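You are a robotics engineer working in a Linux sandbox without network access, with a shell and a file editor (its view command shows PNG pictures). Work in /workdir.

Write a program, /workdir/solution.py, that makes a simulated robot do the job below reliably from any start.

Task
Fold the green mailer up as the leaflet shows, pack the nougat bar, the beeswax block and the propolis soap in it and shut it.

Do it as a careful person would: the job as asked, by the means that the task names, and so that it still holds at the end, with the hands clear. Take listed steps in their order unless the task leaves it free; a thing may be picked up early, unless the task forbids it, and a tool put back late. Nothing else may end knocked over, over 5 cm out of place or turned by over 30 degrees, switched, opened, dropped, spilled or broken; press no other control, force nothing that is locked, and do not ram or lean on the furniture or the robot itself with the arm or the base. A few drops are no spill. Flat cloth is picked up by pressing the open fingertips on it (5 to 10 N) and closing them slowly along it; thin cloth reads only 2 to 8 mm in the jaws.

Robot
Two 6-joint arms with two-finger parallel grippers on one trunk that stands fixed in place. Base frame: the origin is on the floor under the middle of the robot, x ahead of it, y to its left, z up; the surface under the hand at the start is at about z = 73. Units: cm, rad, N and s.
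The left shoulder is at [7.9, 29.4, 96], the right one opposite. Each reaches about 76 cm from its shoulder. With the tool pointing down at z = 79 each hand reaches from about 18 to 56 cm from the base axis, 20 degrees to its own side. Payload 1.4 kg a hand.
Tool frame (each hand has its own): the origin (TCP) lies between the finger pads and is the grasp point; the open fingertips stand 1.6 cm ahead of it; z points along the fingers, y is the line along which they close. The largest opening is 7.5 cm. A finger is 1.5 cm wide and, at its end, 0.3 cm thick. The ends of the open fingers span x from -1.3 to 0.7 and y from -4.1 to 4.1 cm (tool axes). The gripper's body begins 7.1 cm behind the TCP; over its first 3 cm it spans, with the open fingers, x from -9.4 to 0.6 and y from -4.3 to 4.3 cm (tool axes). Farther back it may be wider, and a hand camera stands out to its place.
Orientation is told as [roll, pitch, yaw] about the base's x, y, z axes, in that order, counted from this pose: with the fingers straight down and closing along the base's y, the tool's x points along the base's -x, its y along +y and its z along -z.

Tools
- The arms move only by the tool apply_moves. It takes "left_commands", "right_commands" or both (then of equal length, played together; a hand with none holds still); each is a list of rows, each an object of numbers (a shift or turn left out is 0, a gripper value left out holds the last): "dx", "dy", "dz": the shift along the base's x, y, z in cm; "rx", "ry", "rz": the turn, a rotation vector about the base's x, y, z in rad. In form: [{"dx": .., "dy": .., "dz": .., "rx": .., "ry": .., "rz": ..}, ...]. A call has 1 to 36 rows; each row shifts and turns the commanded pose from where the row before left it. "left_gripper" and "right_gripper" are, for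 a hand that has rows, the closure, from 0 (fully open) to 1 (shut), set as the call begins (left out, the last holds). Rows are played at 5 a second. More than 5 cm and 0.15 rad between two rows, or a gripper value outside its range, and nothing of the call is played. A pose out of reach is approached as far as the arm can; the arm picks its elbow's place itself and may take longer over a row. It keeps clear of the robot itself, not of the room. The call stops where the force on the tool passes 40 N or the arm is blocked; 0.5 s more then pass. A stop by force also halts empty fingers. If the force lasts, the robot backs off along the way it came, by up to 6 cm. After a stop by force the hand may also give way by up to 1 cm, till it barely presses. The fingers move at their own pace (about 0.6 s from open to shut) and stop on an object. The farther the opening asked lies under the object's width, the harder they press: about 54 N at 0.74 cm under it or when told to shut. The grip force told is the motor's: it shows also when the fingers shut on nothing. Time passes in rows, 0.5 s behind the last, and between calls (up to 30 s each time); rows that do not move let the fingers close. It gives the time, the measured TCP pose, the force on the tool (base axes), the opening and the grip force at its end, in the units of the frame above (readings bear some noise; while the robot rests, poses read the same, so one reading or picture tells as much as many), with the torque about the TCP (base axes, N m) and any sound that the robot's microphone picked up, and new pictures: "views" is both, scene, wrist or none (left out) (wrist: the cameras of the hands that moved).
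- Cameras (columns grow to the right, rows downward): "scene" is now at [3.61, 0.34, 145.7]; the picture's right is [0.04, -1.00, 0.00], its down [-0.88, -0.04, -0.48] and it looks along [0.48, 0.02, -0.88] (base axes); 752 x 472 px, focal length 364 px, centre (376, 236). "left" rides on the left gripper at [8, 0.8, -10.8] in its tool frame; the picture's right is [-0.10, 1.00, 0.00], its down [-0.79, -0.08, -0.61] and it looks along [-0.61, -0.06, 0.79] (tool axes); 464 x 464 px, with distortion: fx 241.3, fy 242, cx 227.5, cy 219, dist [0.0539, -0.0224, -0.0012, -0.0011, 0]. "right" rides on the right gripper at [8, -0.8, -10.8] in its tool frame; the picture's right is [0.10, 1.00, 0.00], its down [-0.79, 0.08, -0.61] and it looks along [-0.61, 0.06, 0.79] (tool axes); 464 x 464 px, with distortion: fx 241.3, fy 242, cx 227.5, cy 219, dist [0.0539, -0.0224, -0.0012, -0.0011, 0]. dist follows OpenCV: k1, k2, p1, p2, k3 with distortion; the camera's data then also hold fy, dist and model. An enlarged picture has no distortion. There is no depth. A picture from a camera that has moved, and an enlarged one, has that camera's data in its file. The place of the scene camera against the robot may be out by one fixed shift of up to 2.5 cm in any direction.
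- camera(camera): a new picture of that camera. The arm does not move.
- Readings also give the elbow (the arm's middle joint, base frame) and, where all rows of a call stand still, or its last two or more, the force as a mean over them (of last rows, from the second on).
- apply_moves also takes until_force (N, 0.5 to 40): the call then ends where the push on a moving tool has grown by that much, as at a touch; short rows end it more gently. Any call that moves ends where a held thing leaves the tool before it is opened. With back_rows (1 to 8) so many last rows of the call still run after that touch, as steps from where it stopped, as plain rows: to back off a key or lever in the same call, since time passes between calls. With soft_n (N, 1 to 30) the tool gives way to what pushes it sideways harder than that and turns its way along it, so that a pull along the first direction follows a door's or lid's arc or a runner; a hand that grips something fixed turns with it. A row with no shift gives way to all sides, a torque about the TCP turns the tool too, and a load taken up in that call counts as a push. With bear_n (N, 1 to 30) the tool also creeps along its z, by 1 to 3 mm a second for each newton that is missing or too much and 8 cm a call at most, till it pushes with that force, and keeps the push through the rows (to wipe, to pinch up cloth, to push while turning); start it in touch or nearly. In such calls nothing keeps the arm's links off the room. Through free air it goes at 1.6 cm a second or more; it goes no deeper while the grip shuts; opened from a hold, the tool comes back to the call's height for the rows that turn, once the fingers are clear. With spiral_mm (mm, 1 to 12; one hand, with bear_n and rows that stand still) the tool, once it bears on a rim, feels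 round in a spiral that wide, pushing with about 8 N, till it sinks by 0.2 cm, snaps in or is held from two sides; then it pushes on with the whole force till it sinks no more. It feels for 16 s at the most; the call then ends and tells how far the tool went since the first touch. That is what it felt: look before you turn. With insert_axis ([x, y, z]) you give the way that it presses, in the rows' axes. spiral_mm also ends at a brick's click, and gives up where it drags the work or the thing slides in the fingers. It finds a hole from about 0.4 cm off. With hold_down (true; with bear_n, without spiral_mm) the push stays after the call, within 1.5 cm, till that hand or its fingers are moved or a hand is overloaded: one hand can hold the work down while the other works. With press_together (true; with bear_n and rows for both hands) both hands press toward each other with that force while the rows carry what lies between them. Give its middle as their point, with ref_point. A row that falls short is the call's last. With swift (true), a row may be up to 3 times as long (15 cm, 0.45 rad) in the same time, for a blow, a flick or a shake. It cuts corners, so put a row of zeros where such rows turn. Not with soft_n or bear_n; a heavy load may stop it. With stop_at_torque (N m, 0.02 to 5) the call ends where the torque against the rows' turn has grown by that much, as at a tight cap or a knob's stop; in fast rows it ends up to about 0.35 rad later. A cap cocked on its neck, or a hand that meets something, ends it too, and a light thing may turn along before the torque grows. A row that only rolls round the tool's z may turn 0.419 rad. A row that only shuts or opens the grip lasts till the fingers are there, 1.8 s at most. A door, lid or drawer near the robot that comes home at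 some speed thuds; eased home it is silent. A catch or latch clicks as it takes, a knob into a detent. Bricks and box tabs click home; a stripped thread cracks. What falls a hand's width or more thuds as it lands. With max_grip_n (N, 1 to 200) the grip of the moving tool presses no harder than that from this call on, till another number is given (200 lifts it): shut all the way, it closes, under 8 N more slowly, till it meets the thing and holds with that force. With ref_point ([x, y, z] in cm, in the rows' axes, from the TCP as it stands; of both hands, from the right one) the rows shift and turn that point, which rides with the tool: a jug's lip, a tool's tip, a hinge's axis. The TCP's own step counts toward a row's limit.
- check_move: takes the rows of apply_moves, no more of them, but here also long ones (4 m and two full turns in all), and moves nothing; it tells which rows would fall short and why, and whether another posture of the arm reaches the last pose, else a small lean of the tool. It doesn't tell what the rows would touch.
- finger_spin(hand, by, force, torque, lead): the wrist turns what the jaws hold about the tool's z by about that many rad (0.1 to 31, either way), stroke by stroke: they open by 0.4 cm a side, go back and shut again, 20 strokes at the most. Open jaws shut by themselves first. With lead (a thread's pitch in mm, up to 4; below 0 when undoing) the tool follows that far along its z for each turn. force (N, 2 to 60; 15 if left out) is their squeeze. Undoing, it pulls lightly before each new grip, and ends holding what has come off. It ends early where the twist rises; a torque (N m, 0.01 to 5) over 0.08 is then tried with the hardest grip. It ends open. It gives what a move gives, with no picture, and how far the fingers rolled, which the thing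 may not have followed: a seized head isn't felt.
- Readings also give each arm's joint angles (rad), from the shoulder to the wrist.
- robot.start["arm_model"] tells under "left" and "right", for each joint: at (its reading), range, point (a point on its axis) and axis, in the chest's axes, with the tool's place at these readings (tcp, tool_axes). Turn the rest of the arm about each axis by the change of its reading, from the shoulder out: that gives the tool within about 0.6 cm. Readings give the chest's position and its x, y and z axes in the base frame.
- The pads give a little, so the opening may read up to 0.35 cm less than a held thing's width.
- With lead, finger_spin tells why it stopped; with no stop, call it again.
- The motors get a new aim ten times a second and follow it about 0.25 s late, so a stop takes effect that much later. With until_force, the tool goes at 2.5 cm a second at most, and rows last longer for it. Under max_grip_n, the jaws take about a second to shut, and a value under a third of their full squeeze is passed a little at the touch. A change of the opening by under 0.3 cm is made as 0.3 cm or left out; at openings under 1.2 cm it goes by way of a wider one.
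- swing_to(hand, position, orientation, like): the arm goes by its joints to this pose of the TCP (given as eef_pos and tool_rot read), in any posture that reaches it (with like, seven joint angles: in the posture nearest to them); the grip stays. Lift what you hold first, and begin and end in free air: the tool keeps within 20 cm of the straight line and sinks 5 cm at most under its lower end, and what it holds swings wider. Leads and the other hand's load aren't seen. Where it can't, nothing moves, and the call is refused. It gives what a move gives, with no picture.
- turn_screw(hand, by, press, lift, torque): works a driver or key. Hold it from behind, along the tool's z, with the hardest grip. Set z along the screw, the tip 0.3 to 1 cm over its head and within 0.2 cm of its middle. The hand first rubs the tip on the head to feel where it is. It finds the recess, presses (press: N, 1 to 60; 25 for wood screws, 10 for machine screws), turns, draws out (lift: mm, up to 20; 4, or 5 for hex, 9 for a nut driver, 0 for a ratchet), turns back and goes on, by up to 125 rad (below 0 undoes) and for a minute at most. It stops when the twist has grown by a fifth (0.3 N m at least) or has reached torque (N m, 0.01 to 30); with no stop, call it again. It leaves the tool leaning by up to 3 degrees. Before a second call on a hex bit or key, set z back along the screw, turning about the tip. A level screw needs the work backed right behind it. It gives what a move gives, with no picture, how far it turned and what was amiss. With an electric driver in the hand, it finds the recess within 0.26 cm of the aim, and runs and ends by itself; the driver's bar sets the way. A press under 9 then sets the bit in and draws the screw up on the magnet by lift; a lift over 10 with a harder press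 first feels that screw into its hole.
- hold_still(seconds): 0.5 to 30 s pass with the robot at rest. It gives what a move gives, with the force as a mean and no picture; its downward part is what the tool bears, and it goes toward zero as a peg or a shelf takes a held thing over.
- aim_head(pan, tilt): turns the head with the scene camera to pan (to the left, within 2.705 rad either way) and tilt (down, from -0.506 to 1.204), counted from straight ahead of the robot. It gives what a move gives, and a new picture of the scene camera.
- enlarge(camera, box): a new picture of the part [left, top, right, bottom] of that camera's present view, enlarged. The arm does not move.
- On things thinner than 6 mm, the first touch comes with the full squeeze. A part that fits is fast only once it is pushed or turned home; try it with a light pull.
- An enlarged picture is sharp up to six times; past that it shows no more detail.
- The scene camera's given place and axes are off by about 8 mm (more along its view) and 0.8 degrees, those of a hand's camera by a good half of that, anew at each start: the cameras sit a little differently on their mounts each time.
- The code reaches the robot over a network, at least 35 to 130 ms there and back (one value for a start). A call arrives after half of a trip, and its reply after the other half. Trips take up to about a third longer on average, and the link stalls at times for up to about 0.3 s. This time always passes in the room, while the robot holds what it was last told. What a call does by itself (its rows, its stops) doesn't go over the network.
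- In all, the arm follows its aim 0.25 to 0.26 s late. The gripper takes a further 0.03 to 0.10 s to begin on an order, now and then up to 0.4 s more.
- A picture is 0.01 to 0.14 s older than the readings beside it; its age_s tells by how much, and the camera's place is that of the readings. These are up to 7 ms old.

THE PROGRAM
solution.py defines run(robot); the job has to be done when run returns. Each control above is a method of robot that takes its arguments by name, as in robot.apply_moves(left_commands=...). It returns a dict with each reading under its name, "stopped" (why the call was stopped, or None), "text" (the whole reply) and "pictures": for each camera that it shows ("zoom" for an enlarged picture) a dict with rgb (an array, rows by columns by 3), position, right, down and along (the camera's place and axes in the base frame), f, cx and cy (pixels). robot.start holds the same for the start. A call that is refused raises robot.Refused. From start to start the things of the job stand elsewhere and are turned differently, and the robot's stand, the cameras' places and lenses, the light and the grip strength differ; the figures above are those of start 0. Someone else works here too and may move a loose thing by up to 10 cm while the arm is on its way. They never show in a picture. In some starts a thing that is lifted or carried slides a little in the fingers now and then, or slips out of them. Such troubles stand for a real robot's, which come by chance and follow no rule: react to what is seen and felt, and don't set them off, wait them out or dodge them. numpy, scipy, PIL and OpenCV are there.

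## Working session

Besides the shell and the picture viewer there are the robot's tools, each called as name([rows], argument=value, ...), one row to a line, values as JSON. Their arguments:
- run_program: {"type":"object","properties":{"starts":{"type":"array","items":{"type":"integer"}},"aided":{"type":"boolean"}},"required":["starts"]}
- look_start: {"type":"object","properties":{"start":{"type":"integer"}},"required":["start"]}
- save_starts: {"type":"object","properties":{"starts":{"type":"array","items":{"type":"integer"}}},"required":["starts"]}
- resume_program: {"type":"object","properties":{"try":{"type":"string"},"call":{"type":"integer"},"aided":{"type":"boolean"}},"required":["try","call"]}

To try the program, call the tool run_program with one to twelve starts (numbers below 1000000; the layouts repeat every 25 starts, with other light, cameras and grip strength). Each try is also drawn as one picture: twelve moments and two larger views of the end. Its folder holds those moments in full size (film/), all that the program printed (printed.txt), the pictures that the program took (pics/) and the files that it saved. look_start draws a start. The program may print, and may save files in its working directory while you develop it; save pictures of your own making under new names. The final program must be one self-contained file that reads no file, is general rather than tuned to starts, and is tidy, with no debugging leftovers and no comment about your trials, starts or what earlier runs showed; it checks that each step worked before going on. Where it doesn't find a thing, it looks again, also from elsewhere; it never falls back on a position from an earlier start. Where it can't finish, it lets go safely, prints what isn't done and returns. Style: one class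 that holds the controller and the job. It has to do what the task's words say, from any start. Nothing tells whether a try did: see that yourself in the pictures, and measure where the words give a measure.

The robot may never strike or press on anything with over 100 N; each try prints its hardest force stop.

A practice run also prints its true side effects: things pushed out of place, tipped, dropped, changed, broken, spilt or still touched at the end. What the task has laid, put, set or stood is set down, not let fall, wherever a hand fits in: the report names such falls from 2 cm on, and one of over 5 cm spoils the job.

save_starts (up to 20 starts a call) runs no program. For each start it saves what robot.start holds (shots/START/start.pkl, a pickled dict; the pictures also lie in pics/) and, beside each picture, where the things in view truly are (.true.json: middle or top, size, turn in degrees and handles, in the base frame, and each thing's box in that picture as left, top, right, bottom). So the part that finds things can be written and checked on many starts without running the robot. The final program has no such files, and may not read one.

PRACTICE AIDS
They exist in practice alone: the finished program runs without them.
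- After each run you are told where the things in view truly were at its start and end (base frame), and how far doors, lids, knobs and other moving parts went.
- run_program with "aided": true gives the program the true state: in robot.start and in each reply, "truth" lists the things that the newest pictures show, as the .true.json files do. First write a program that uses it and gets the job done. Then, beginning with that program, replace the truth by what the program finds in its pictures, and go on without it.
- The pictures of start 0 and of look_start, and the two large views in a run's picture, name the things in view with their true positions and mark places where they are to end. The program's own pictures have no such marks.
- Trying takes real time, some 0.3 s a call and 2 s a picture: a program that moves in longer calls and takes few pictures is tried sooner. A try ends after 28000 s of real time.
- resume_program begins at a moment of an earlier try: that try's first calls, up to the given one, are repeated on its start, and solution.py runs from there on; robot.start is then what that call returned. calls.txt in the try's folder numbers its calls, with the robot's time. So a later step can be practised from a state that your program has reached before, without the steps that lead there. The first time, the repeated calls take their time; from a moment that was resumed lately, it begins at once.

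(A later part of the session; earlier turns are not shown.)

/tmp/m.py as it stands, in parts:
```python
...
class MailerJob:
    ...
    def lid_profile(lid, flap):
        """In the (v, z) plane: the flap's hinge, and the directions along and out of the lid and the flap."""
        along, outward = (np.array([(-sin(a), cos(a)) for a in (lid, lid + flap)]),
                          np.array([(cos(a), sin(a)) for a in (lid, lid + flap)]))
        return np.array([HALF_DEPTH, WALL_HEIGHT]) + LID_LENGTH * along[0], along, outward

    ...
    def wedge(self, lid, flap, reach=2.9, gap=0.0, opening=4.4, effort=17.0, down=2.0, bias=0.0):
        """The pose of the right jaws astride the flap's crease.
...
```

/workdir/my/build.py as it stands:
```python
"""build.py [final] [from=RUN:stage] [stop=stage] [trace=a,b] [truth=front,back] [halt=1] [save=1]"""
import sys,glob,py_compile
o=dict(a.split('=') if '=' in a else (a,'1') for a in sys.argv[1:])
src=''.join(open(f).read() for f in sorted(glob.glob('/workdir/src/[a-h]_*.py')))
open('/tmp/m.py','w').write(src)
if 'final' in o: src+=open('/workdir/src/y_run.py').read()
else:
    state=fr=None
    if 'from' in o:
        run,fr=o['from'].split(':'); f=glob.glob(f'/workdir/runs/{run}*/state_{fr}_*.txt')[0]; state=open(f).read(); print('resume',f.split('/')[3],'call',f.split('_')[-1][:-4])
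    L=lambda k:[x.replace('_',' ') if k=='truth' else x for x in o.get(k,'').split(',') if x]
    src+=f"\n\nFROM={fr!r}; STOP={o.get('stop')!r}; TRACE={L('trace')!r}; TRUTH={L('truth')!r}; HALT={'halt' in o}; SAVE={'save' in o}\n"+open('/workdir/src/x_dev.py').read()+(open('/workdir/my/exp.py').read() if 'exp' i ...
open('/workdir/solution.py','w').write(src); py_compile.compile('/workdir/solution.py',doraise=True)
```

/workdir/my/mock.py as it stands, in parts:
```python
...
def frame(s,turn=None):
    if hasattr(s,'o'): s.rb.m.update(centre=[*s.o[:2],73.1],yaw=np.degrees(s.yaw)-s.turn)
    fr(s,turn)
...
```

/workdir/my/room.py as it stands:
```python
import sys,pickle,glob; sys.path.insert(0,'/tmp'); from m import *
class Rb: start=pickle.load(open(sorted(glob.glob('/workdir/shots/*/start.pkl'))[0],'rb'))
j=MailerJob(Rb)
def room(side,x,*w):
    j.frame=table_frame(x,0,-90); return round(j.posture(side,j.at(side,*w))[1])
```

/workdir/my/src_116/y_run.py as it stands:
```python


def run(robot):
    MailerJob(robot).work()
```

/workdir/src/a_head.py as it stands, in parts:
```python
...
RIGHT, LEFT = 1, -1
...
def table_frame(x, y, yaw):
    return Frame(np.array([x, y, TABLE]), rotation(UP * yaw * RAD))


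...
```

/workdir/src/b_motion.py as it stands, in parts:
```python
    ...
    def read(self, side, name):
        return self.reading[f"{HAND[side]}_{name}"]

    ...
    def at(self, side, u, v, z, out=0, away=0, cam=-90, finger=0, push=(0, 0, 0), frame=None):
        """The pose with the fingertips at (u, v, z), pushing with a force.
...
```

run_program(starts=[116,117,119,121,122,123], aided=true)

```text
start 116: the program ran to its end; ended at 669 s after 453 calls; force stops 0; side effects: none; picture: runs/151_start116/film.png
truly, at the start (base frame, cm): green mailer middle [33.5, 10.2, 73.1], turned -122.0 degrees; nougat bar middle [34.5, 42.4, 73.8], turned 79.0 degrees; green mailer inside top [33.8, 9.9, 73.3], turned -122.0 degrees; beeswax block middle [42.0, 33.6, 73.8], turned 91.0 degrees; propolis soap middle [25.5, -31.2, 73.9], turned -58.0 degrees; green mailer right outer wall middle [27.8, 1.0, 73.1], turned to -0.0 degrees (shut 90.0, open 0.0); green mailer right wall top middle [26.4, -1.3, 73.1], turned to -0.0 degrees (shut 90.0, open 0.0); green mailer right inner wall middle [25.0, -3.6, 73.1], turned to 0.0 degrees (shut 90.0, open 0.0); green mailer right back ear middle [34.1, -2.0, 73.1], turned to 0.0 degrees (shut 90.0, open 0.0); green mailer right front ear middle [22.4, 5.3, 73.1], turned to -0.0 degrees (shut 90.0, open 0.0); green mailer left front ear middle [32.9, 22.3, 73.1], turned to -0.0 degrees (shut 90.0, open 0.0); green mailer back wall middle [39.5, 6.4, 73.1], turned to -0.0 degrees (shut 90.0, open 0.0); green mailer front wall middle [27.5, 13.8, 73.1], turned to 0.0 degrees (shut 90.0, open 0.0); green mailer right lid wing middle [40.7, -4.8, 73.1], turned to 0.0 degrees (shut 90.0, open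 0.0); green mailer left inner wall middle [42.0, 23.9, 73.1], turned to 0.0 degrees (shut 90.0, open 0.0); green mailer left wall top middle [40.6, 21.6, 73.1], turned to -0.0 degrees (shut 90.0, open 0.0)
truly, at the end (base frame, cm): green mailer middle [37.2, -7.0, 73.1], turned -90.0 degrees; nougat bar middle [40.3, -7.7, 74.1], turned -91.0 degrees; green mailer inside top [37.6, -7.0, 73.3], turned -90.0 degrees; beeswax block middle [36.9, -3.6, 74.1], turned 91.0 degrees; propolis soap middle [37.0, -10.8, 74.2], turned 95.0 degrees; green mailer right lid wing middle [38.2, -14.6, 81.2], turned to 75.6 degrees (shut 90.0, open 0.0); green mailer right wall top middle [37.1, -15.0, 77.9], turned to 94.3 degrees (shut 90.0, open 0.0); green mailer right outer wall middle [37.1, -15.4, 75.6], turned to 89.4 degrees (shut 90.0, open 0.0); green mailer right inner wall middle [37.2, -14.6, 75.6], turned to 84.8 degrees (shut 90.0, open 0.0); green mailer tuck flap middle [36.8, -7.0, 87.7], turned to -6.0 degrees (shut 90.0, open 0.0); green mailer lid middle [39.7, -7.0, 81.9], turned to 28.1 degrees (shut 90.0, open 0.0); green mailer back wall middle [41.8, -7.0, 75.6], turned to 90.2 degrees (shut 90.0, open 0.0); green mailer front wall middle [32.5, -7.0, 75.5], turned to 89.2 degrees (shut 90.0, open 0.0); green mailer left lid wing middle [38.3, 0.8, 81.2], turned to 68.4 degrees (shut 90.0, open 0.0); green mailer left wall top middle [37.2, 1.0, 77.9], turned to 93.4 degrees (shut 90.0, open 0.0); green mailer left outer wall middle [37.2, 1.4, 75.6], turned to 89.4 degrees (shut 90.0, open 0.0)
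truly, parts that move: green mailer right outer wall turns from 90 (shut) to 0 (open) degrees: -0 at the start, -0 to 92.6 on the way, 89.4 at the end; green mailer right wall top turns from 90 (shut) to 0 (open) degrees: -0 at the start, -0 to 95.2 on the way, 94.3 at the end; green mailer right inner wall turns from 90 (shut) to 0 (open) degrees: 0 at the start, 0 to 109.8 on the way, 84.8 at the end; green mailer right back ear turns from 90 (shut) to 0 (open) degrees: 0 at the start, -10.6 to 130.8 on the way, 88.3 at the end; green mailer right front ear turns from 90 (shut) to 0 (open) degrees: -0 at the start, -16.6 to 142.5 on the way, 89.3 at the end; green mailer left front ear turns from 90 (shut) to 0 (open) degrees: -0 at the start, -16.6 to 144.8 on the way, 89.3 at the end; green mailer back wall turns from 90 (shut) to 0 (open) degrees: -0 at the start, -0 to 138.7 on the way, 90.2 at the end; green mailer front wall turns from 90 (shut) to 0 (open) degrees: 0 at the start, 0 to 143.1 on the way, 89.2 at the end
trying again: the mailer is not to be seen
stopped: the mailer is not to be seen; not done: shut the mailer

start 117: the program ran to its end; ended at 670 s after 445 calls; force stops 1, the hardest at 43 N; side effects: none; picture: runs/151_start117/film.png
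truly, at the start (base frame, cm): green mailer middle [35.6, -16.7, 73.1], turned -4.0 degrees; nougat bar middle [41.3, 28.5, 73.8], turned 15.0 degrees; green mailer inside top [35.6, -16.3, 73.3], turned -4.0 degrees; beeswax block middle [48.0, 7.8, 73.8], turned 46.0 degrees; propolis soap middle [35.8, -36.0, 73.9], turned 126.0 degrees; green mailer tuck flap middle [37.2, 3.7, 73.1], turned to -0.0 degrees (shut 90.0, open 0.0); green mailer left lid wing middle [27.8, -2.1, 73.1], turned to 0.0 degrees (shut 90.0, open 0.0); green mailer lid middle [36.6, -2.8, 73.1], turned to -0.0 degrees (shut 90.0, open 0.0); green mailer right lid wing middle [45.5, -3.4, 73.1], turned to 0.0 degrees (shut 90.0, open 0.0); green mailer back wall middle [36.1, -9.7, 73.1], turned to -0.0 degrees (shut 90.0, open 0.0); green mailer left back ear middle [26.2, -9.1, 73.1], turned to 0.0 degrees (shut 90.0, open 0.0); green mailer front wall middle [35.0, -23.7, 73.1], turned to 0.0 degrees (shut 90.0, open 0.0); green mailer left front ear middle [25.1, -22.8, 73.1], turned to -0.0 degrees (shut 90.0, open 0.0); green mailer left outer wall middle [24.8, -15.9, 73.1], turned to -0.0 degrees (shut 90.0, open 0.0); green mailer left wall top middle [22.1, -15.7, 73.1], turned to -0.0 degrees (shut 90.0, open 0.0); green mailer right back ear middle [46.0, -10.6, 73.1], turned to 0.0 degrees (shut 90.0, open 0.0)
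truly, at the end (base frame, cm): green mailer middle [39.9, -0.3, 73.1], turned -86.0 degrees; green mailer left wall top middle [39.3, 7.7, 77.9], turned to 93.2 degrees (shut 90.0, open 0.0); green mailer right wall top middle [40.5, -8.3, 77.9], turned to 92.6 degrees (shut 90.0, open 0.0); green mailer right front ear middle [37.8, -8.5, 75.4], turned to 89.3 degrees (shut 90.0, open 0.0); green mailer right outer wall middle [40.6, -8.6, 75.6], turned to 89.4 degrees (shut 90.0, open 0.0); green mailer left outer wall middle [39.3, 8.1, 75.6], turned to 89.4 degrees (shut 90.0, open 0.0); green mailer left front ear middle [36.6, 7.5, 75.4], turned to 89.3 degrees (shut 90.0, open 0.0); green mailer right inner wall middle [40.5, -7.9, 75.6], turned to 86.6 degrees (shut 90.0, open 0.0); green mailer left inner wall middle [39.4, 7.3, 75.6], turned to 85.9 degrees (shut 90.0, open 0.0); green mailer right lid wing middle [40.6, -7.5, 76.0], turned to 88.6 degrees (shut 90.0, open 0.0); green mailer left lid wing middle [39.5, 6.9, 76.0], turned to 88.6 degrees (shut 90.0, open 0.0); green mailer lid middle [40.0, -0.3, 77.7], turned to 91.5 degrees (shut 90.0, open 0.0); green mailer front wall middle [35.3, -0.6, 75.5], turned to 89.1 degrees (shut 90.0, open 0.0); green mailer tuck flap middle [35.6, -0.6, 75.4], turned to 87.9 degrees (shut 90.0, open 0.0); green mailer back wall middle [44.5, 0.1, 75.6], turned to 91.4 degrees (shut 90.0, open 0.0); leaflet middle [75.6, -14.6, 86.3], turned -93.0 degrees
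truly, parts that move: green mailer tuck flap turns from 90 (shut) to 0 (open) degrees: -0 at the start, -16.1 to 104.9 on the way, 87.9 at the end; green mailer left lid wing turns from 90 (shut) to 0 (open) degrees: 0 at the start, -2.8 to 133.5 on the way, 88.6 at the end; green mailer lid turns from 90 (shut) to 0 (open) degrees: -0 at the start, -43.4 to 91.5 on the way, 91.5 at the end; green mailer right lid wing turns from 90 (shut) to 0 (open) degrees: 0 at the start, -1.9 to 135.3 on the way, 88.6 at the end; green mailer back wall turns from 90 (shut) to 0 (open) degrees: -0 at the start, -0 to 139.8 on the way, 91.4 at the end; green mailer left back ear turns from 90 (shut) to 0 (open) degrees: 0 at the start, -9 to 135.4 on the way, 89.4 at the end; green mailer front wall turns from 90 (shut) to 0 (open) degrees: 0 at the start, 0 to 142.9 on the way, 89.1 at the end; green mailer left front ear turns from 90 (shut) to 0 (open) degrees: -0 at the start, -16.3 to 151.8 on the way, 89.3 at the end
trying again: a move was stopped (stopped in row 4 (right hand): the force on the tool passed its limit at 43 N (the readings are from after the stop); the commanded pose is now the measured one)

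start 119: the program ran to its end; ended at 685 s after 447 calls; force stops 0; side effects: none; picture: runs/151_start119/film.png
truly, at the start (base frame, cm): green mailer middle [47.7, -0.9, 73.1], turned -132.0 degrees; nougat bar middle [43.1, 17.3, 73.8], turned -136.0 degrees; green mailer inside top [48.0, -1.1, 73.3], turned -132.0 degrees; beeswax block middle [53.4, 25.9, 73.8], turned -96.0 degrees; propolis soap middle [44.9, -35.9, 73.9], turned -143.0 degrees; green mailer right inner wall middle [37.0, -13.0, 73.1], turned to 0.0 degrees (shut 90.0, open 0.0); green mailer right wall top middle [38.8, -11.0, 73.1], turned to -0.0 degrees (shut 90.0, open 0.0); green mailer right outer wall middle [40.6, -8.9, 73.1], turned to -0.0 degrees (shut 90.0, open 0.0); green mailer right back ear middle [46.3, -12.9, 73.1], turned to 0.0 degrees (shut 90.0, open 0.0); green mailer right front ear middle [36.0, -3.8, 73.1], turned to -0.0 degrees (shut 90.0, open 0.0); green mailer left front ear middle [49.2, 11.2, 73.1], turned to -0.0 degrees (shut 90.0, open 0.0); green mailer front wall middle [42.5, 3.8, 73.1], turned to 0.0 degrees (shut 90.0, open 0.0); green mailer right lid wing middle [52.3, -16.8, 73.1], turned to 0.0 degrees (shut 90.0, open 0.0); green mailer back wall middle [53.0, -5.6, 73.1], turned to -0.0 degrees (shut 90.0, open 0.0); green mailer left outer wall middle [54.9, 7.2, 73.1], turned to -0.0 degrees (shut 90.0, open 0.0); green mailer left wall top middle [56.7, 9.2, 73.1], turned to -0.0 degrees (shut 90.0, open 0.0)
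truly, at the end (base frame, cm): green mailer middle [39.8, 0.1, 73.1], turned -87.0 degrees; green mailer left wall top middle [39.5, 8.1, 77.9], turned to 94.9 degrees (shut 90.0, open 0.0); green mailer right wall top middle [40.2, -7.9, 77.9], turned to 92.8 degrees (shut 90.0, open 0.0); green mailer left outer wall middle [39.4, 8.4, 75.6], turned to 89.4 degrees (shut 90.0, open 0.0); green mailer right outer wall middle [40.2, -8.2, 75.6], turned to 89.4 degrees (shut 90.0, open 0.0); green mailer right front ear middle [37.5, -8.0, 75.4], turned to 89.3 degrees (shut 90.0, open 0.0); green mailer left front ear middle [36.7, 8.0, 75.4], turned to 89.3 degrees (shut 90.0, open 0.0); green mailer left inner wall middle [39.5, 7.7, 75.6], turned to 84.3 degrees (shut 90.0, open 0.0); green mailer right inner wall middle [40.2, -7.5, 75.6], turned to 86.4 degrees (shut 90.0, open 0.0); green mailer left lid wing middle [39.5, 7.3, 76.1], turned to 88.5 degrees (shut 90.0, open 0.0); green mailer right lid wing middle [40.2, -7.1, 76.1], turned to 88.6 degrees (shut 90.0, open 0.0); green mailer lid middle [39.9, 0.1, 77.8], turned to 90.5 degrees (shut 90.0, open 0.0); green mailer tuck flap middle [35.5, -0.1, 75.6], turned to 89.0 degrees (shut 90.0, open 0.0); green mailer front wall middle [35.2, -0.1, 75.5], turned to 89.1 degrees (shut 90.0, open 0.0); green mailer back wall middle [44.4, 0.3, 75.6], turned to 91.3 degrees (shut 90.0, open 0.0); leaflet middle [82.7, -15.8, 86.3], turned -86.0 degrees
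truly, parts that move: green mailer right inner wall turns from 90 (shut) to 0 (open) degrees: 0 at the start, 0 to 109.6 on the way, 86.4 at the end; green mailer right wall top turns from 90 (shut) to 0 (open) degrees: -0 at the start, -0 to 94.1 on the way, 92.8 at the end; green mailer right outer wall turns from 90 (shut) to 0 (open) degrees: -0 at the start, -0 to 91.5 on the way, 89.4 at the end; green mailer right back ear turns from 90 (shut) to 0 (open) degrees: 0 at the start, -3.9 to 138.5 on the way, 87.9 at the end; green mailer right front ear turns from 90 (shut) to 0 (open) degrees: -0 at the start, -14.3 to 140.5 on the way, 89.3 at the end; green mailer left front ear turns from 90 (shut) to 0 (open) degrees: -0 at the start, -14.3 to 143.8 on the way, 89.3 at the end; green mailer front wall turns from 90 (shut) to 0 (open) degrees: 0 at the start, 0 to 142.1 on the way, 89.1 at the end; green mailer right lid wing turns from 90 (shut) to 0 (open) degrees: 0 at the start, -2.4 to 141.4 on the way, 88.6 at the end

start 121: the program ran to its end; ended at 793 s after 532 calls; force stops 1, the hardest at 40 N; side effects: none; picture: runs/151_start121/film.png
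truly, at the start (base frame, cm): green mailer middle [43.7, -1.6, 73.1], turned -109.0 degrees; nougat bar middle [36.1, 30.2, 73.8], turned 112.0 degrees; green mailer inside top [44.1, -1.7, 73.3], turned -109.0 degrees; beeswax block middle [54.6, 20.1, 73.8], turned 68.0 degrees; propolis soap middle [40.9, -34.2, 73.9], turned 115.0 degrees; green mailer left front ear middle [40.5, 10.1, 73.1], turned to -0.0 degrees (shut 90.0, open 0.0); green mailer right front ear middle [33.9, -8.7, 73.1], turned to -0.0 degrees (shut 90.0, open 0.0); green mailer left inner wall middle [49.1, 13.6, 73.1], turned to 0.0 degrees (shut 90.0, open 0.0); green mailer left wall top middle [48.2, 11.1, 73.1], turned to -0.0 degrees (shut 90.0, open 0.0); green mailer right wall top middle [39.2, -14.3, 73.1], turned to -0.0 degrees (shut 90.0, open 0.0); green mailer right inner wall middle [38.3, -16.8, 73.1], turned to 0.0 degrees (shut 90.0, open 0.0); green mailer right outer wall middle [40.1, -11.7, 73.1], turned to -0.0 degrees (shut 90.0, open 0.0); green mailer left outer wall middle [47.3, 8.6, 73.1], turned to -0.0 degrees (shut 90.0, open 0.0); green mailer front wall middle [37.1, 0.8, 73.1], turned to 0.0 degrees (shut 90.0, open 0.0); green mailer right back ear middle [46.9, -13.3, 73.1], turned to 0.0 degrees (shut 90.0, open 0.0); green mailer left back ear middle [53.5, 5.5, 73.1], turned to 0.0 degrees (shut 90.0, open 0.0)
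truly, at the end (base frame, cm): green mailer middle [35.3, -4.9, 73.1], turned -109.0 degrees; nougat bar middle [38.2, -5.9, 74.1], turned 71.0 degrees; green mailer inside top [35.7, -5.1, 73.3], turned -109.0 degrees; beeswax block middle [35.9, -1.0, 74.1], turned -111.0 degrees; propolis soap middle [33.4, -7.3, 74.2], turned -106.0 degrees; green mailer right lid wing middle [33.8, -12.7, 81.3], turned to 68.2 degrees (shut 90.0, open 0.0); green mailer right wall top middle [32.7, -12.5, 77.9], turned to 94.6 degrees (shut 90.0, open 0.0); green mailer right outer wall middle [32.5, -12.8, 75.6], turned to 89.4 degrees (shut 90.0, open 0.0); green mailer right inner wall middle [32.8, -12.1, 75.6], turned to 84.5 degrees (shut 90.0, open 0.0); green mailer right front ear middle [30.1, -11.6, 75.4], turned to 89.4 degrees (shut 90.0, open 0.0); green mailer lid middle [37.7, -5.8, 81.9], turned to 27.2 degrees (shut 90.0, open 0.0); green mailer tuck flap middle [34.4, -4.6, 87.4], turned to 16.5 degrees (shut 90.0, open 0.0); green mailer back wall middle [39.7, -6.5, 75.6], turned to 90.4 degrees (shut 90.0, open 0.0); green mailer left lid wing middle [38.9, 2.0, 81.3], turned to 70.4 degrees (shut 90.0, open 0.0); green mailer left wall top middle [38.0, 2.6, 77.9], turned to 93.6 degrees (shut 90.0, open 0.0); green mailer left front ear middle [35.4, 3.5, 75.4], turned to 89.4 degrees (shut 90.0, open 0.0)
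truly, parts that move: green mailer left front ear turns from 90 (shut) to 0 (open) degrees: -0 at the start, -12.1 to 140.3 on the way, 89.4 at the end; green mailer right front ear turns from 90 (shut) to 0 (open) degrees: -0 at the start, -12.1 to 143.7 on the way, 89.4 at the end; green mailer left inner wall turns from 90 (shut) to 0 (open) degrees: 0 at the start, 0 to 110.9 on the way, 85.5 at the end; green mailer left wall top turns from 90 (shut) to 0 (open) degrees: -0 at the start, -0 to 99.3 on the way, 93.6 at the end; green mailer right wall top turns from 90 (shut) to 0 (open) degrees: -0 at the start, -0 to 96.1 on the way, 94.6 at the end; green mailer right inner wall turns from 90 (shut) to 0 (open) degrees: 0 at the start, 0 to 109.9 on the way, 84.5 at the end; green mailer right outer wall turns from 90 (shut) to 0 (open) degrees: -0 at the start, -0 to 92.4 on the way, 89.4 at the end; green mailer left outer wall turns from 90 (shut) to 0 (open) degrees: -0 at the start, -0 to 90.6 on the way, 89.4 at the end
trying again: a move was stopped (stopped in row 2 (right hand): the force on the tool passed its limit at 40 N (the readings are from after the stop); the commanded pose is now the measured one)
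trying again: the mailer has moved
stopped: the mailer is not to be seen; not done: shut the mailer

start 122: the program ran to its end; ended at 684 s after 456 calls; force stops 0; side effects: none; picture: runs/151_start122/film.png
truly, at the start (base frame, cm): green mailer middle [42.2, -5.6, 73.1], turned -23.0 degrees; nougat bar middle [38.4, 24.7, 73.8], turned -28.0 degrees; green mailer inside top [42.4, -5.3, 73.3], turned -23.0 degrees; beeswax block middle [52.1, 24.9, 73.8], turned -74.0 degrees; propolis soap middle [29.3, -23.8, 73.9], turned -10.0 degrees; green mailer left front ear middle [30.4, -8.2, 73.1], turned to -0.0 degrees (shut 90.0, open 0.0); green mailer front wall middle [39.5, -12.1, 73.1], turned to 0.0 degrees (shut 90.0, open 0.0); green mailer left outer wall middle [32.3, -1.5, 73.1], turned to -0.0 degrees (shut 90.0, open 0.0); green mailer left wall top middle [29.8, -0.5, 73.1], turned to -0.0 degrees (shut 90.0, open 0.0); green mailer left inner wall middle [27.3, 0.5, 73.1], turned to 0.0 degrees (shut 90.0, open 0.0); green mailer right front ear middle [48.8, -15.8, 73.1], turned to -0.0 degrees (shut 90.0, open 0.0); green mailer left back ear middle [35.7, 4.6, 73.1], turned to 0.0 degrees (shut 90.0, open 0.0); green mailer back wall middle [44.9, 0.9, 73.1], turned to -0.0 degrees (shut 90.0, open 0.0); green mailer right outer wall middle [52.2, -9.8, 73.1], turned to -0.0 degrees (shut 90.0, open 0.0); green mailer right wall top middle [54.7, -10.8, 73.1], turned to -0.0 degrees (shut 90.0, open 0.0); green mailer right back ear middle [54.1, -3.1, 73.1], turned to 0.0 degrees (shut 90.0, open 0.0)
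truly, at the end (base frame, cm): green mailer middle [39.2, 0.2, 73.1], turned -94.0 degrees; green mailer left wall top middle [39.8, 8.2, 77.9], turned to 94.8 degrees (shut 90.0, open 0.0); green mailer right wall top middle [38.6, -7.8, 77.9], turned to 94.3 degrees (shut 90.0, open 0.0); green mailer left outer wall middle [39.8, 8.6, 75.6], turned to 89.4 degrees (shut 90.0, open 0.0); green mailer left front ear middle [37.1, 8.4, 75.4], turned to 89.3 degrees (shut 90.0, open 0.0); green mailer right outer wall middle [38.6, -8.1, 75.6], turned to 89.4 degrees (shut 90.0, open 0.0); green mailer left inner wall middle [39.8, 7.9, 75.6], turned to 84.3 degrees (shut 90.0, open 0.0); green mailer left lid wing middle [39.8, 7.5, 76.1], turned to 88.5 degrees (shut 90.0, open 0.0); green mailer right inner wall middle [38.7, -7.4, 75.6], turned to 84.8 degrees (shut 90.0, open 0.0); green mailer right lid wing middle [38.8, -7.0, 76.1], turned to 88.5 degrees (shut 90.0, open 0.0); green mailer right front ear middle [35.9, -7.6, 75.4], turned to 89.3 degrees (shut 90.0, open 0.0); green mailer lid middle [39.3, 0.2, 77.8], turned to 90.9 degrees (shut 90.0, open 0.0); green mailer tuck flap middle [34.9, 0.5, 75.6], turned to 88.5 degrees (shut 90.0, open 0.0); green mailer front wall middle [34.5, 0.6, 75.5], turned to 89.0 degrees (shut 90.0, open 0.0); green mailer back wall middle [43.8, -0.1, 75.6], turned to 90.6 degrees (shut 90.0, open 0.0); leaflet middle [73.6, 6.5, 86.3], turned -82.0 degrees
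truly, parts that move: green mailer left front ear turns from 90 (shut) to 0 (open) degrees: -0 at the start, -11.6 to 145.6 on the way, 89.3 at the end; green mailer front wall turns from 90 (shut) to 0 (open) degrees: 0 at the start, 0 to 140.7 on the way, 89 at the end; green mailer left outer wall turns from 90 (shut) to 0 (open) degrees: -0 at the start, -0 to 90.6 on the way, 89.4 at the end; green mailer left wall top turns from 90 (shut) to 0 (open) degrees: -0 at the start, -0 to 99.4 on the way, 94.8 at the end; green mailer left inner wall turns from 90 (shut) to 0 (open) degrees: 0 at the start, 0 to 111.2 on the way, 84.3 at the end; green mailer right front ear turns from 90 (shut) to 0 (open) degrees: -0 at the start, -11.6 to 141.4 on the way, 89.3 at the end; green mailer left back ear turns from 90 (shut) to 0 (open) degrees: 0 at the start, -4 to 130.2 on the way, 89.3 at the end; green mailer back wall turns from 90 (shut) to 0 (open) degrees: -0 at the start, -0 to 137.3 on the way, 90.6 at the end
trying again: the nougat bar is not squarely in the jaws

start 123: the program ran to its end; ended at 965 s after 608 calls; force stops 8, the hardest at 43 N; side effects: none; picture: runs/151_start123/film.png
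truly, at the start (base frame, cm): green mailer middle [30.5, 4.0, 73.1], turned 144.0 degrees; nougat bar middle [49.3, 27.2, 73.8], turned -134.0 degrees; green mailer inside top [30.2, 3.6, 73.3], turned 144.0 degrees; beeswax block middle [43.6, 42.4, 73.8], turned 162.0 degrees; propolis soap middle [34.3, -25.7, 73.9], turned 24.0 degrees; green mailer back wall middle [26.3, -1.7, 73.1], turned to -0.0 degrees (shut 90.0, open 0.0); green mailer lid middle [22.2, -7.3, 73.1], turned to -0.0 degrees (shut 90.0, open 0.0); green mailer left back ear middle [34.4, -7.5, 73.1], turned to 0.0 degrees (shut 90.0, open 0.0); green mailer left lid wing middle [29.3, -12.6, 73.1], turned to 0.0 degrees (shut 90.0, open 0.0); green mailer left outer wall middle [39.1, -2.4, 73.1], turned to -0.0 degrees (shut 90.0, open 0.0); green mailer right back ear middle [18.4, 4.3, 73.1], turned to 0.0 degrees (shut 90.0, open 0.0); green mailer right lid wing middle [15.0, -2.0, 73.1], turned to 0.0 degrees (shut 90.0, open 0.0); green mailer tuck flap middle [18.3, -12.5, 73.1], turned to -0.0 degrees (shut 90.0, open 0.0); green mailer left wall top middle [41.3, -4.0, 73.1], turned to -0.0 degrees (shut 90.0, open 0.0); green mailer right outer wall middle [21.8, 10.3, 73.1], turned to -0.0 degrees (shut 90.0, open 0.0); green mailer front wall middle [34.6, 9.6, 73.1], turned to 0.0 degrees (shut 90.0, open 0.0)
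truly, at the end (base frame, cm): green mailer middle [31.9, -5.0, 73.1], turned -54.0 degrees; nougat bar middle [35.2, -4.2, 74.1], turned 126.0 degrees; green mailer inside top [32.3, -4.7, 73.3], turned -54.0 degrees; beeswax block middle [29.1, -4.4, 74.1], turned 127.0 degrees; propolis soap middle [34.1, -9.2, 74.2], turned 126.0 degrees; green mailer right lid wing middle [37.8, -10.2, 81.8], turned to 75.1 degrees (shut 90.0, open 0.0); green mailer right wall top middle [36.7, -11.4, 77.9], turned to 93.9 degrees (shut 90.0, open 0.0); green mailer right front ear middle [34.5, -13.0, 75.4], turned to 89.3 degrees (shut 90.0, open 0.0); green mailer right outer wall middle [36.9, -11.7, 75.6], turned to 89.4 degrees (shut 90.0, open 0.0); green mailer right inner wall middle [36.5, -11.1, 75.6], turned to 85.2 degrees (shut 90.0, open 0.0); green mailer tuck flap middle [31.9, -5.1, 87.2], turned to 49.8 degrees (shut 90.0, open 0.0); green mailer front wall middle [28.2, -7.7, 75.5], turned to 89.6 degrees (shut 90.0, open 0.0); green mailer lid middle [34.5, -3.1, 82.2], turned to 16.8 degrees (shut 90.0, open 0.0); green mailer left lid wing middle [28.6, 2.3, 81.8], turned to 69.2 degrees (shut 90.0, open 0.0); green mailer back wall middle [35.6, -2.2, 75.6], turned to 91.2 degrees (shut 90.0, open 0.0); green mailer left wall top middle [27.2, 1.5, 77.9], turned to 94.9 degrees (shut 90.0, open 0.0)
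truly, parts that move: green mailer back wall turns from 90 (shut) to 0 (open) degrees: -0 at the start, -0 to 136.5 on the way, 91.2 at the end; green mailer lid turns from 90 (shut) to 0 (open) degrees: -0 at the start, -34.2 to 34.7 on the way, 16.8 at the end; green mailer left back ear turns from 90 (shut) to 0 (open) degrees: 0 at the start, -7.7 to 133.8 on the way, 89.3 at the end; green mailer left lid wing turns from 90 (shut) to 0 (open) degrees: 0 at the start, -7.4 to 136.6 on the way, 69.2 at the end; green mailer left outer wall turns from 90 (shut) to 0 (open) degrees: -0 at the start, -0 to 90.6 on the way, 89.4 at the end; green mailer right back ear turns from 90 (shut) to 0 (open) degrees: 0 at the start, -3.3 to 135.8 on the way, 89.1 at the end; green mailer right lid wing turns from 90 (shut) to 0 (open) degrees: 0 at the start, -0.5 to 147.2 on the way, 75.1 at the end; green mailer tuck flap turns from 90 (shut) to 0 (open) degrees: -0 at the start, -13.7 to 101.6 on the way, 49.8 at the end
trying again: a move was stopped (stopped in row 15 (left hand): the force on the tool passed its limit at 40 N (the readings are from after the stop); the commanded pose is now the measured one)
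trying again: a move was stopped (stopped in row 13 (left hand): the force on the tool passed its limit at 40 N (the readings are from after the stop); the commanded pose is now the measured one)
trying again: a move was stopped (stopped in row 7 (left hand): the force on the tool passed its limit at 40 N (the readings are from after the stop); the commanded pose is now the measured one)
trying again: a move was stopped (stopped in row 2 (left hand): the force on the tool passed its limit at 42 N (the readings are from after the stop); the commanded pose is now the measured one)
trying again: a move was stopped (stopped in row 7 (left hand): the force on the tool passed its limit at 43 N (the readings are from after the stop); the commanded pose is now the measured one)
trying again: a move was stopped (stopped in row 8 (left hand): the force on the tool passed its limit at 42 N (the readings are from after the stop); the commanded pose is now the measured one)
trying again: the mailer has moved
trying again: the mailer has moved
trying again: the mailer has moved
trying again: a move was stopped (stopped in row 12 (left hand): the force on the tool passed its limit at 41 N (the readings are from after the stop); the commanded pose is now the measured one)
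trying again: a move was stopped (stopped in row 3 (right hand): the force on the tool passed its limit at 43 N (the readings are from after the stop); the commanded pose is now the measured one)
going on: a hand did not get where it should
stopped: a step did not work after several tries; not done: shut the mailer
```

```bash
cd /workdir && python my/sum.py 151 12; for r in 116 121; do sed -n '/== shut_lid/,$p' runs/151_start$r/log.txt | cut -c1-140 | head -9; done
```

```text
# 151_start116 END 452 668.5 1 L=28 T=-6 Lt=93 Rt=94 r91.0/90.6 ! p90.9/90.1 ! p90.1/89.9
   shut_lid@403 LET GO 435 ('the mailer is not to be seen')
# 151_start117 END 444 670.0 0 L=92 T=88 Lt=93 Rt=93 r91.4/91.4 ! p91.0/90.9 ! p90.6/90.2
   shut_lid@402 STOP 425 tuck_flap:1732 (right hand):  43 N 
    LET GO 425 (' ((right hand):  43 N 
# 151_start119 END 446 684.9 0 L=90 Lt=95 Rt=93 r90.8/89.8 ! p90.9/89.5 ! p90.4/89.0
# 151_start121 END 531 792.7 1 L=27 T=16 Lt=94 Rt=95 r90.8/89.8 ! p90.8/89.2 ! p90.1/88.9
   lock_sides@262 DESYNC 370 lock_side:1474 left [0.94,0.32]
    DESYNC 376 seat_sides:1500 left [1.0,0.16]
   pack_goods@377 DESYNC 378 carry:1252 left [0.91,0.11]
    DESYNC 404 pack:1557 left [0.82,0.42]
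   shut_lid@466 WIDTH 491 tuck_flap:1738 right 6.0 5.24 0.1 6 [("left joints allow a turn about 
    STOP 491 tuck_flap:1738 (right hand):  40 N 
    LET GO 491 (' ((right hand):  40 N 
    DESYNC 495 let_go:1802 right [0.9,1.52]
    LET GO 514 ('the mailer has moved')
    DESYNC 518 let_go:1802 right [0.8,2.04]
    LET GO 525 ('the mailer is not to be seen')
    DESYNC 531 let_go:1802 right [0.95,2.1]
# 151_start122 END 455 684.0 0 L=91 T=88 Lt=95 Rt=94 r90.9/- ! p90.9/89.6 ! p90.5/89.5
   pack_goods@314 LET GO 332 ('the nougat bar is not squarely in the jaws')
# 151_start123 END 607 965.0 1 T=50 Lt=95 Rt=94 r80.2/86.0 r90.4/85.5 ! p87.8/85.9 ! p89.0/88.9
   lay_sideways@52 STOP 58 drag_blank:1097 (left hand):  40 N 
    LET GO 58 (' ((left hand):  40 N 
    DESYNC 62 let_go:1802 left [0.82,2.48]
    DESYNC 76 drag_blank:1102 left [0.83,2.04]
    STOP 84 drag_blank:1097 (left hand):  40 N 
    LET GO 84 (' ((left hand):  40 N 
    DESYNC 88 let_go:1802 left [0.86,1.39]
    STOP 98 drag_blank:1097 (left hand):  40 N 
    LET GO 98 (' ((left hand):  40 N 
    STOP 113 drag_blank:1100 (left hand):  42 N 
    LET GO 113 (' ((left hand):  42 N 
    STOP 127 drag_blank:1097 (left hand):  43 N 
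== shut_lid call 403 t 598.4
 L404 close:1759 [40.4,0.9,-88.6] 0.84 d[0.2,0.1,0.4] L=-11/-12 T=51/51 Lw=67/66 Rw=70/69
 L406 lower_lid:1670 [40.4,0.9,-88.5] 0.84 d[0.2,0.1,0.5]
 L411 lower_lid:1677 [39.7,0.6,-88.8] 0.88 d[0.3,-0.1,-0.8] L=65/42
  STOP 414 straddle_flap:1701 stopped in row 9 (right hand): the held thing left the tool; the commanded pose is now the measured one []
 LET GO 435 Failure('the mailer is not to be seen')
 LET GO 446 Failure('the mailer is not to be seen')
END 452 668.5 1
F=89 B=90 L=28 T=-6 Lo=89 Lt=93 Lw=68 Ro=89 Rt=94 Ri=85 Rw=76
== shut_lid call 466 t 699.2
 L467 close:1759 [40.9,-0.1,-94.7] 0.84 d[-1.1,0.0,0.3] L=-9/-11 T=57/50 Lw=67/67 Rw=69/68
 L469 lower_lid:1670 [40.9,-0.1,-94.8] 0.84 d[-1.1,0.0,0.2]
 L474 lower_lid:1677 [40.6,-0.4,-95.1] 0.85 d[-1.0,-0.1,-0.1] L=55/42 T(57/50)
  STOP 477 straddle_flap:1701 stopped in row 5 (right hand): the held thing left the tool; the commanded pose is now the measured one []
  WIDTH 491 tuck_flap:1738 right 6.0 5.24 0.1 6 [("left joints allow a turn about the tool's z of",[2.443,-1.745]),("right joints allow a tu
  STOP 491 tuck_flap:1738 stopped in row 2 (right hand): the force on the tool passed its limit at 40 N (the readings are from after the sto
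 LET GO 491 Failure('a move was stopped (stopped in row 2 (right hand): the force on the tool passed its limit at 40 N (the readings are fro
  DESYNC 495 let_go:1802 right [0.9,1.52]
```

```bash
cd /workdir && sed -n '/== shut_lid/,$p' runs/151_start117/log.txt | cut -c1-120 | sed -n '4,10p'; sed -n '/    def agreement/,/    def look(/p' src/c_vision.py; sed -n '/== lay_sideways/,/== recal/p' runs/151_start123/log.txt | grep -v -E "LET|DESYNC" | cut -c1-100
```

```text
 L410 lower_lid:1677 [39.3,-0.1,-86.4] 0.89 d[-0.4,0.1,0.6] L=32/45 T(58/51)
  STOP 425 tuck_flap:1732 stopped in row 4 (right hand): the force on the tool passed its limit at 43 N (the readings ar
 LET GO 425 Failure('a move was stopped (stopped in row 4 (right hand): the force on the tool passed its limit at 43 N (
 L435 look_from_side:1646 [39.5,0.1,-85.4] 0.98 d[-0.4,0.4,0.6]
  side d[-0.4,0.4,0.6] L=69 T=103/102
 L444 look_from_side:1646 [39.5,0.1,-85.3] 0.98 d[-0.4,0.4,0.7]
  side d[-0.4,0.4,0.7] L=88/92 T=84
    def agreement(self, view, box):
        """The length of the model's edges that the picture bears out."""
        _, pixels, across = self.visible_edges(view, box)
        step = across * max(1.5, 0.14 * view.lens["f"] / np.linalg.norm(view.place - [box["x"], box["y"], TABLE]))
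        inside, outside = self.pixel_values(view.green, pixels - step), self.pixel_values(view.green, pixels + step)
        return 0.45 * (np.clip((inside - 0.55) / 0.3, 0, 1) * np.clip((0.6 - outside) / 0.4, 0, 1)).sum()

    def cut_edges_seen(self, view, lines, box):
        """The length of the model's cut edges that show as brown lines on the green."""
        points, normals, _ = self.edges(box, view.place, thickness=0)
        facing = self.edge_is_cut & ((normals * unit(points - view.place)).sum(1) < -0.4)
        return 0.45 * self.pixel_values(lines, self.project(view, points[facing])[0]).sum()

    def search_mailer(self, view, box, yaws, corner, shape, cell):
        """The place at which the mailer's outline best covers what is green, and the share covered."""
        seen = self.from_above(view, self.card_or_wood(view), corner, shape, cell)
        size = int(76 / cell)
        seen = np.pad(seen, size // 2)
        origin = np.array([box["x"], box["y"]]) - size // 2 * cell
        best = (-np.inf,)
        for yaw in yaws:
            mask = self.shadow(view, self.outlines({**box, "yaw": yaw}), origin, (size, size), cell)
            rim = cv2.dilate(mask, np.ones((int(3 / cell) | 1,) * 2)) - mask
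            _, score, _, (column, row) = cv2.minMaxLoc(cv2.matchTemplate(seen, mask - 0.5 * rim, cv2.TM_CCORR))
            if score > best[0]:
                best = score, corner[0] + row * cell, corner[1] + column * cell, yaw, mask.sum() + 0.5 * rim.sum()
        score, x, y, yaw, full = best
        return {**box, "x": x, "y": y, "yaw": wrap(yaw)}, score / full

    def refine(self, view, box, keys, reaches):
        """Fit the named values of the box to the edges in the picture."""
        scale = np.linalg.norm(view.place - [box["x"], box["y"], TABLE]) / view.lens["f"]
        spread = np.array([2.0 if key in ("x", "y") else 8.0 for key in keys])
        for reach in reaches:
            chosen, spots, across = self.match_edges(view, box, max(2, round(reach / scale)), 0.5)

            def misses(change):
                changed = {**box, **{key: box[key] + by for key, by in zip(keys, change)}}
                pixels = self.project(view, self.edges(changed, view.place, chosen)[0])[0]
                return ((pixels - spots) * across).sum(1) * scale

            start = misses(np.zeros(len(keys)))
            slopes = np.array([(misses(step) - start) / step.sum() for step in np.diag(spread / 100)]).T
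            change = np.zeros(len(keys))
            for _ in range(5):
                weight = 1 / (1 + ((start + slopes @ change) / (reach / 3)) ** 2) / 0.15 ** 2
                change = -np.linalg.solve(slopes.T * weight @ slopes + np.diag(spread ** -2.0), slopes.T * weight @ start)
            box = {**box, **{key: box[key] + by for key, by in zip(keys, change)}}
        return box

    def find_mailer(self):
        """Search the whole table for the mailer, as it is folded now."""
        view = self.scene_view()
        start = {**self.box, "x": 40.0, "y": 0.0}
        box, share = self.search_mailer(view, start, range(-180, 180, 5), (15, -35), (110, 140), 0.5)
        if share < 0.4:
            raise Failure("the mailer is not to be seen")
        self.box = self.refine(view, box, ["x", "y", "yaw"], (1.5, 1.0, 0.6))

    def note_backdrop(self):
        """Remember where the head camera sees green that is not the mailer, such as the leaflet's drawings."""
        own = np.zeros(self.overview.green.shape, np.uint8)
        for outline in self.outlines(self.box):
            cv2.fillPoly(own, [np.int32(self.project(self.overview, outline)[0])], 1)
        foreign = (self.overview.green > 0.62) & (cv2.dilate(own, np.ones((13, 13))) == 0)
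        self.backdrop = cv2.dilate(foreign.astype(np.uint8), np.ones((5, 5)))

    def mailer_view(self):
        corners = np.vstack(self.outlines(self.box))
        pixels = self.project(self.overview, corners)[0]
        return self.scene_view(pixels.min(0) - 16, pixels.max(0) + 16)

    def track(self, view, box, ranges):
        """Fit the mailer's place and the named creases, each within its range. Also gives the share fitted."""
        cell = 0.2
        corner, shape = np.array([box["x"] - 25, box["y"] - 30]), (280, 300)
        width = int(0.6 * view.lens["f"] / np.linalg.norm(view.place - [box["x"], box["y"], TABLE])) | 1
        closed = cv2.morphologyEx(view.green, cv2.MORPH_CLOSE, cv2.getStructuringElement(cv2.MORPH_ELLIPSE, (width,) * 2))
        lines = cv2.GaussianBlur(np.clip((closed - view.green - 0.15) * 2, 0, 1) * (closed > 0.68), (0, 0), width / 8)
        seen = self.from_above(view, self.card_or_wood(view._replace(green=closed)), corner, shape, cell)
        if "dist" not in view.lens:
            foreign = self.from_above(view._replace(lens=self.overview.lens), self.backdrop, corner, shape, cell)
            seen = np.minimum(seen, 1 - foreign)

        def score(box):
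            covered = self.shadow(view, self.outlines(box), corner, shape, cell)
            return ((covered * seen).sum() * cell ** 2 + 0.5 * self.agreement(view, box)
                    + 2 * self.cut_edges_seen(view, lines, box))

        def scanned(box, key, values):
            return max(({**box, key: float(value)} for value in values), key=score)

        def matched(box, reach):
            mask = self.shadow(view, self.outlines(box), corner, shape, cell)
            steps = int(reach / cell)
            column, row = cv2.minMaxLoc(cv2.matchTemplate(np.pad(seen, steps), mask, cv2.TM_CCORR))[3]
            return {**box, "x": box["x"] + (row - steps) * cell, "y": box["y"] + (column - steps) * cell}

        def settled(box):
            for key, (low, high) in ranges.items():
                box = scanned(box, key, [box[key], *np.arange(low, high + 1, 3)])
            return self.refine(view, box, ["x", "y", "yaw", *ranges], (0.6, 0.35))

        moved = max((matched({**box, "yaw": box["yaw"] + by}, 4) for by in range(-12, 13, 3)), key=score)
        moved = self.refine(view, moved, ["x", "y", "yaw"], (0.8, 0.4))
        box = settled(max(settled(box), settled(moved), key=score))
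        covered = self.shadow(view, self.outlines(box), corner, shape, cell) > 0
        card = seen > 0.5
        near = cv2.dilate(covered.astype(np.uint8), np.ones((15, 15))) > 0
        wrong = (covered & (seen < -0.5)).sum() + (card & near & ~covered).sum()
        return box, 1 - wrong / max((covered & card).sum(), 1)

    def look(self, ranges=None, **expected):
== lay_sideways call 52 t 64.0
 L55 drag_blank:1093 [30.2,4.3,143.5] 1.00 d[-0.3,0.3,-0.5]
  STOP 58 drag_blank:1097 stopped in row 15 (left hand): the force on the tool passed its limit at 4
 L66 repeat:1820 [31.2,4.5,148.9] 1.00 d[-0.3,0.3,-0.1]
 L69 drag_blank:1093 [31.2,4.5,148.9] 1.00 d[-0.3,0.3,-0.1]
 L78 drag_blank:1103 [37.8,3.2,159.6] 0.99 d[-0.3,0.3,-0.4]
 L81 drag_blank:1093 [37.8,3.2,159.6] 0.99 d[-0.3,0.3,-0.4]
  STOP 84 drag_blank:1097 stopped in row 13 (left hand): the force on the tool passed its limit at 4
 L92 repeat:1820 [38.9,2.2,164.9] 0.99 d[-0.3,0.2,-0.1]
 L95 drag_blank:1093 [38.9,2.2,164.9] 0.99 d[-0.3,0.2,-0.1]
  STOP 98 drag_blank:1097 stopped in row 7 (left hand): the force on the tool passed its limit at 40
 L106 repeat:1820 [39.5,1.7,168.2] 1.00 d[-0.3,0.3,0.2]
 L109 drag_blank:1093 [39.5,1.7,168.2] 1.00 d[-0.3,0.3,0.2]
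  STOP 113 drag_blank:1100 stopped in row 2 (left hand): the force on the tool passed its limit at 4
 L121 repeat:1820 [40.4,1.3,173.8] 0.99 d[-0.3,0.3,-0.2]
 L124 drag_blank:1093 [40.4,1.3,173.8] 0.99 d[-0.3,0.3,-0.2]
  STOP 127 drag_blank:1097 stopped in row 7 (left hand): the force on the tool passed its limit at 4
 L135 repeat:1820 [40.5,1.1,174.0] 0.99 d[-0.3,0.3,-0.0]
 L138 drag_blank:1093 [40.5,1.1,174.0] 0.99 d[-0.3,0.3,-0.0]
  STOP 141 drag_blank:1097 stopped in row 8 (left hand): the force on the tool passed its limit at 4
 L149 repeat:1820 [40.6,0.8,174.1] 0.99 d[-0.3,0.3,0.1]
== recalibrate call 149 t 176.7
```

```bash
cd /workdir && cat > /tmp/t1.py <<'E'
exec(open('my/room.py').read())
j.frame=table_frame(39.3,0,-90); A=j.frame.axes.T
def show(p,op):
    f,b=[A@(p.place+p.axes@[.15,k*op/2,1.8]-j.frame.origin) for k in (1,-1)]; ax=-A@p.axes[:,2]
    return np.round([f[1],f[2],b[1],b[2],np.degrees(np.arctan2(ax[1],ax[2])),f[1]+(5.1-f[2])*ax[1]/ax[2]],2).tolist()
for st in ((47, 84, 2.9, 0.2, 4.4),(51, 117, 2.9, -0.2, 3.7), (55, 120, 2.9, -0.3, 3.7),(61, 118, 2.9, -0.5, 3.7), (67, 114, 2.7, -0.6, 3.7),(73, 107, 2.2, -0.6, 3.7), (79, 97, 1.7, -0.6, 3.7),(72,107,1.8,-.6,3.7),(77,99,1.2,-.6,3.7)):
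    print(st,show(j.wedge(*st),st[4]),np.round(j.lid_profile(*st[:2])[0],2))
for v,z in ((-6.4, 5.1), (-7, 3.7)): print(show(j.at(RIGHT, 1.5, v, z, 22, -12, 0, 3),6))
E
python /tmp/t1.py; grep -E " cal " runs/151_start1{17,21,23}/log.txt | cut -c1-170; python my/build.py from=151_start123:lay_sideways trace=drag_blank halt
```

```text
(47, 84, 2.9, 0.2, 4.4) [-4.16, 9.23, 0.2, 9.77, -7.06, -3.65] [-1.91 11.06]
(51, 117, 2.9, -0.2, 3.7) [-3.02, 7.77, 0.64, 8.32, -8.53, -2.62] [-2.32 10.59]
(55, 120, 2.9, -0.3, 3.7) [-3.05, 7.2, 0.61, 7.77, -8.81, -2.72] [-2.7  10.08]
(61, 118, 2.9, -0.5, 3.7) [-3.35, 6.39, 0.28, 7.13, -11.59, -3.08] [-3.2   9.29]
(67, 114, 2.7, -0.6, 3.7) [-3.66, 5.74, -0.06, 6.62, -13.62, -3.5] [-3.61  8.44]
(73, 107, 2.2, -0.6, 3.7) [-4.03, 5.36, -0.42, 6.18, -12.7, -3.97] [-3.93  7.56]
(79, 97, 1.7, -0.6, 3.7) [-4.37, 4.96, -0.74, 5.68, -11.23, -4.4] [-4.16  6.65]
(72, 107, 1.8, -0.6, 3.7) [-4.01, 5.91, -0.33, 6.24, -5.08, -3.94] [-3.88  7.71]
(77, 99, 1.2, -0.6, 3.7) [-4.27, 5.77, -0.57, 5.84, -1.09, -4.26] [-4.09  6.96]
[-6.4, 5.1, -0.53, 6.35, -12.0, -6.4]
[-7.0, 3.7, -1.13, 4.95, -12.0, -7.3]
runs/151_start117/log.txt: cal 13 0.6s [0.3,-0.5,-0.8,-0.2,1.4,1.7] [-0.9,0.3,-0.3,4.3,0.7,1.4] touch []
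runs/151_start117/log.txt: cal 11 1.5s [0.3,-0.2,-0.5,-0.5,1.5,1.6] [-0.6,-0.2,0.1,4.2,0.5,1.7] touch [0.08,0.14,0.12,0.05]
runs/151_start121/log.txt: cal 13 0.6s [-0.1,-1.1,1.3,2.0,0.8,0.1] [0.2,-0.5,0.5,3.1,-0.1,2.2] touch []
runs/151_start121/log.txt: cal 11 1.7s [-0.1,-1.0,1.4,1.8,0.8,0.2] [0.1,-0.8,0.6,3.3,-0.0,2.2] touch [0.12,0.04,0.05,0.08,0.07,0.13,0.05,0.08]
runs/151_start123/log.txt: cal 13 0.7s [0.0,0.0,0.1,0.9,0.6,1.5] [-0.2,0.9,-0.9,1.6,2.0,-4.2] touch []
runs/151_start123/log.txt: cal 11 1.7s [0.2,-0.5,0.2,1.3,0.7,1.9] [0.2,0.4,-0.4,1.4,2.2,-4.0] touch [0.1,0.21,0.09,0.13,0.03,0.21,0.05,-0.02,0.05,0.02,0.08,0.04,0.06,0.04
resume 151_start123 call 52
```

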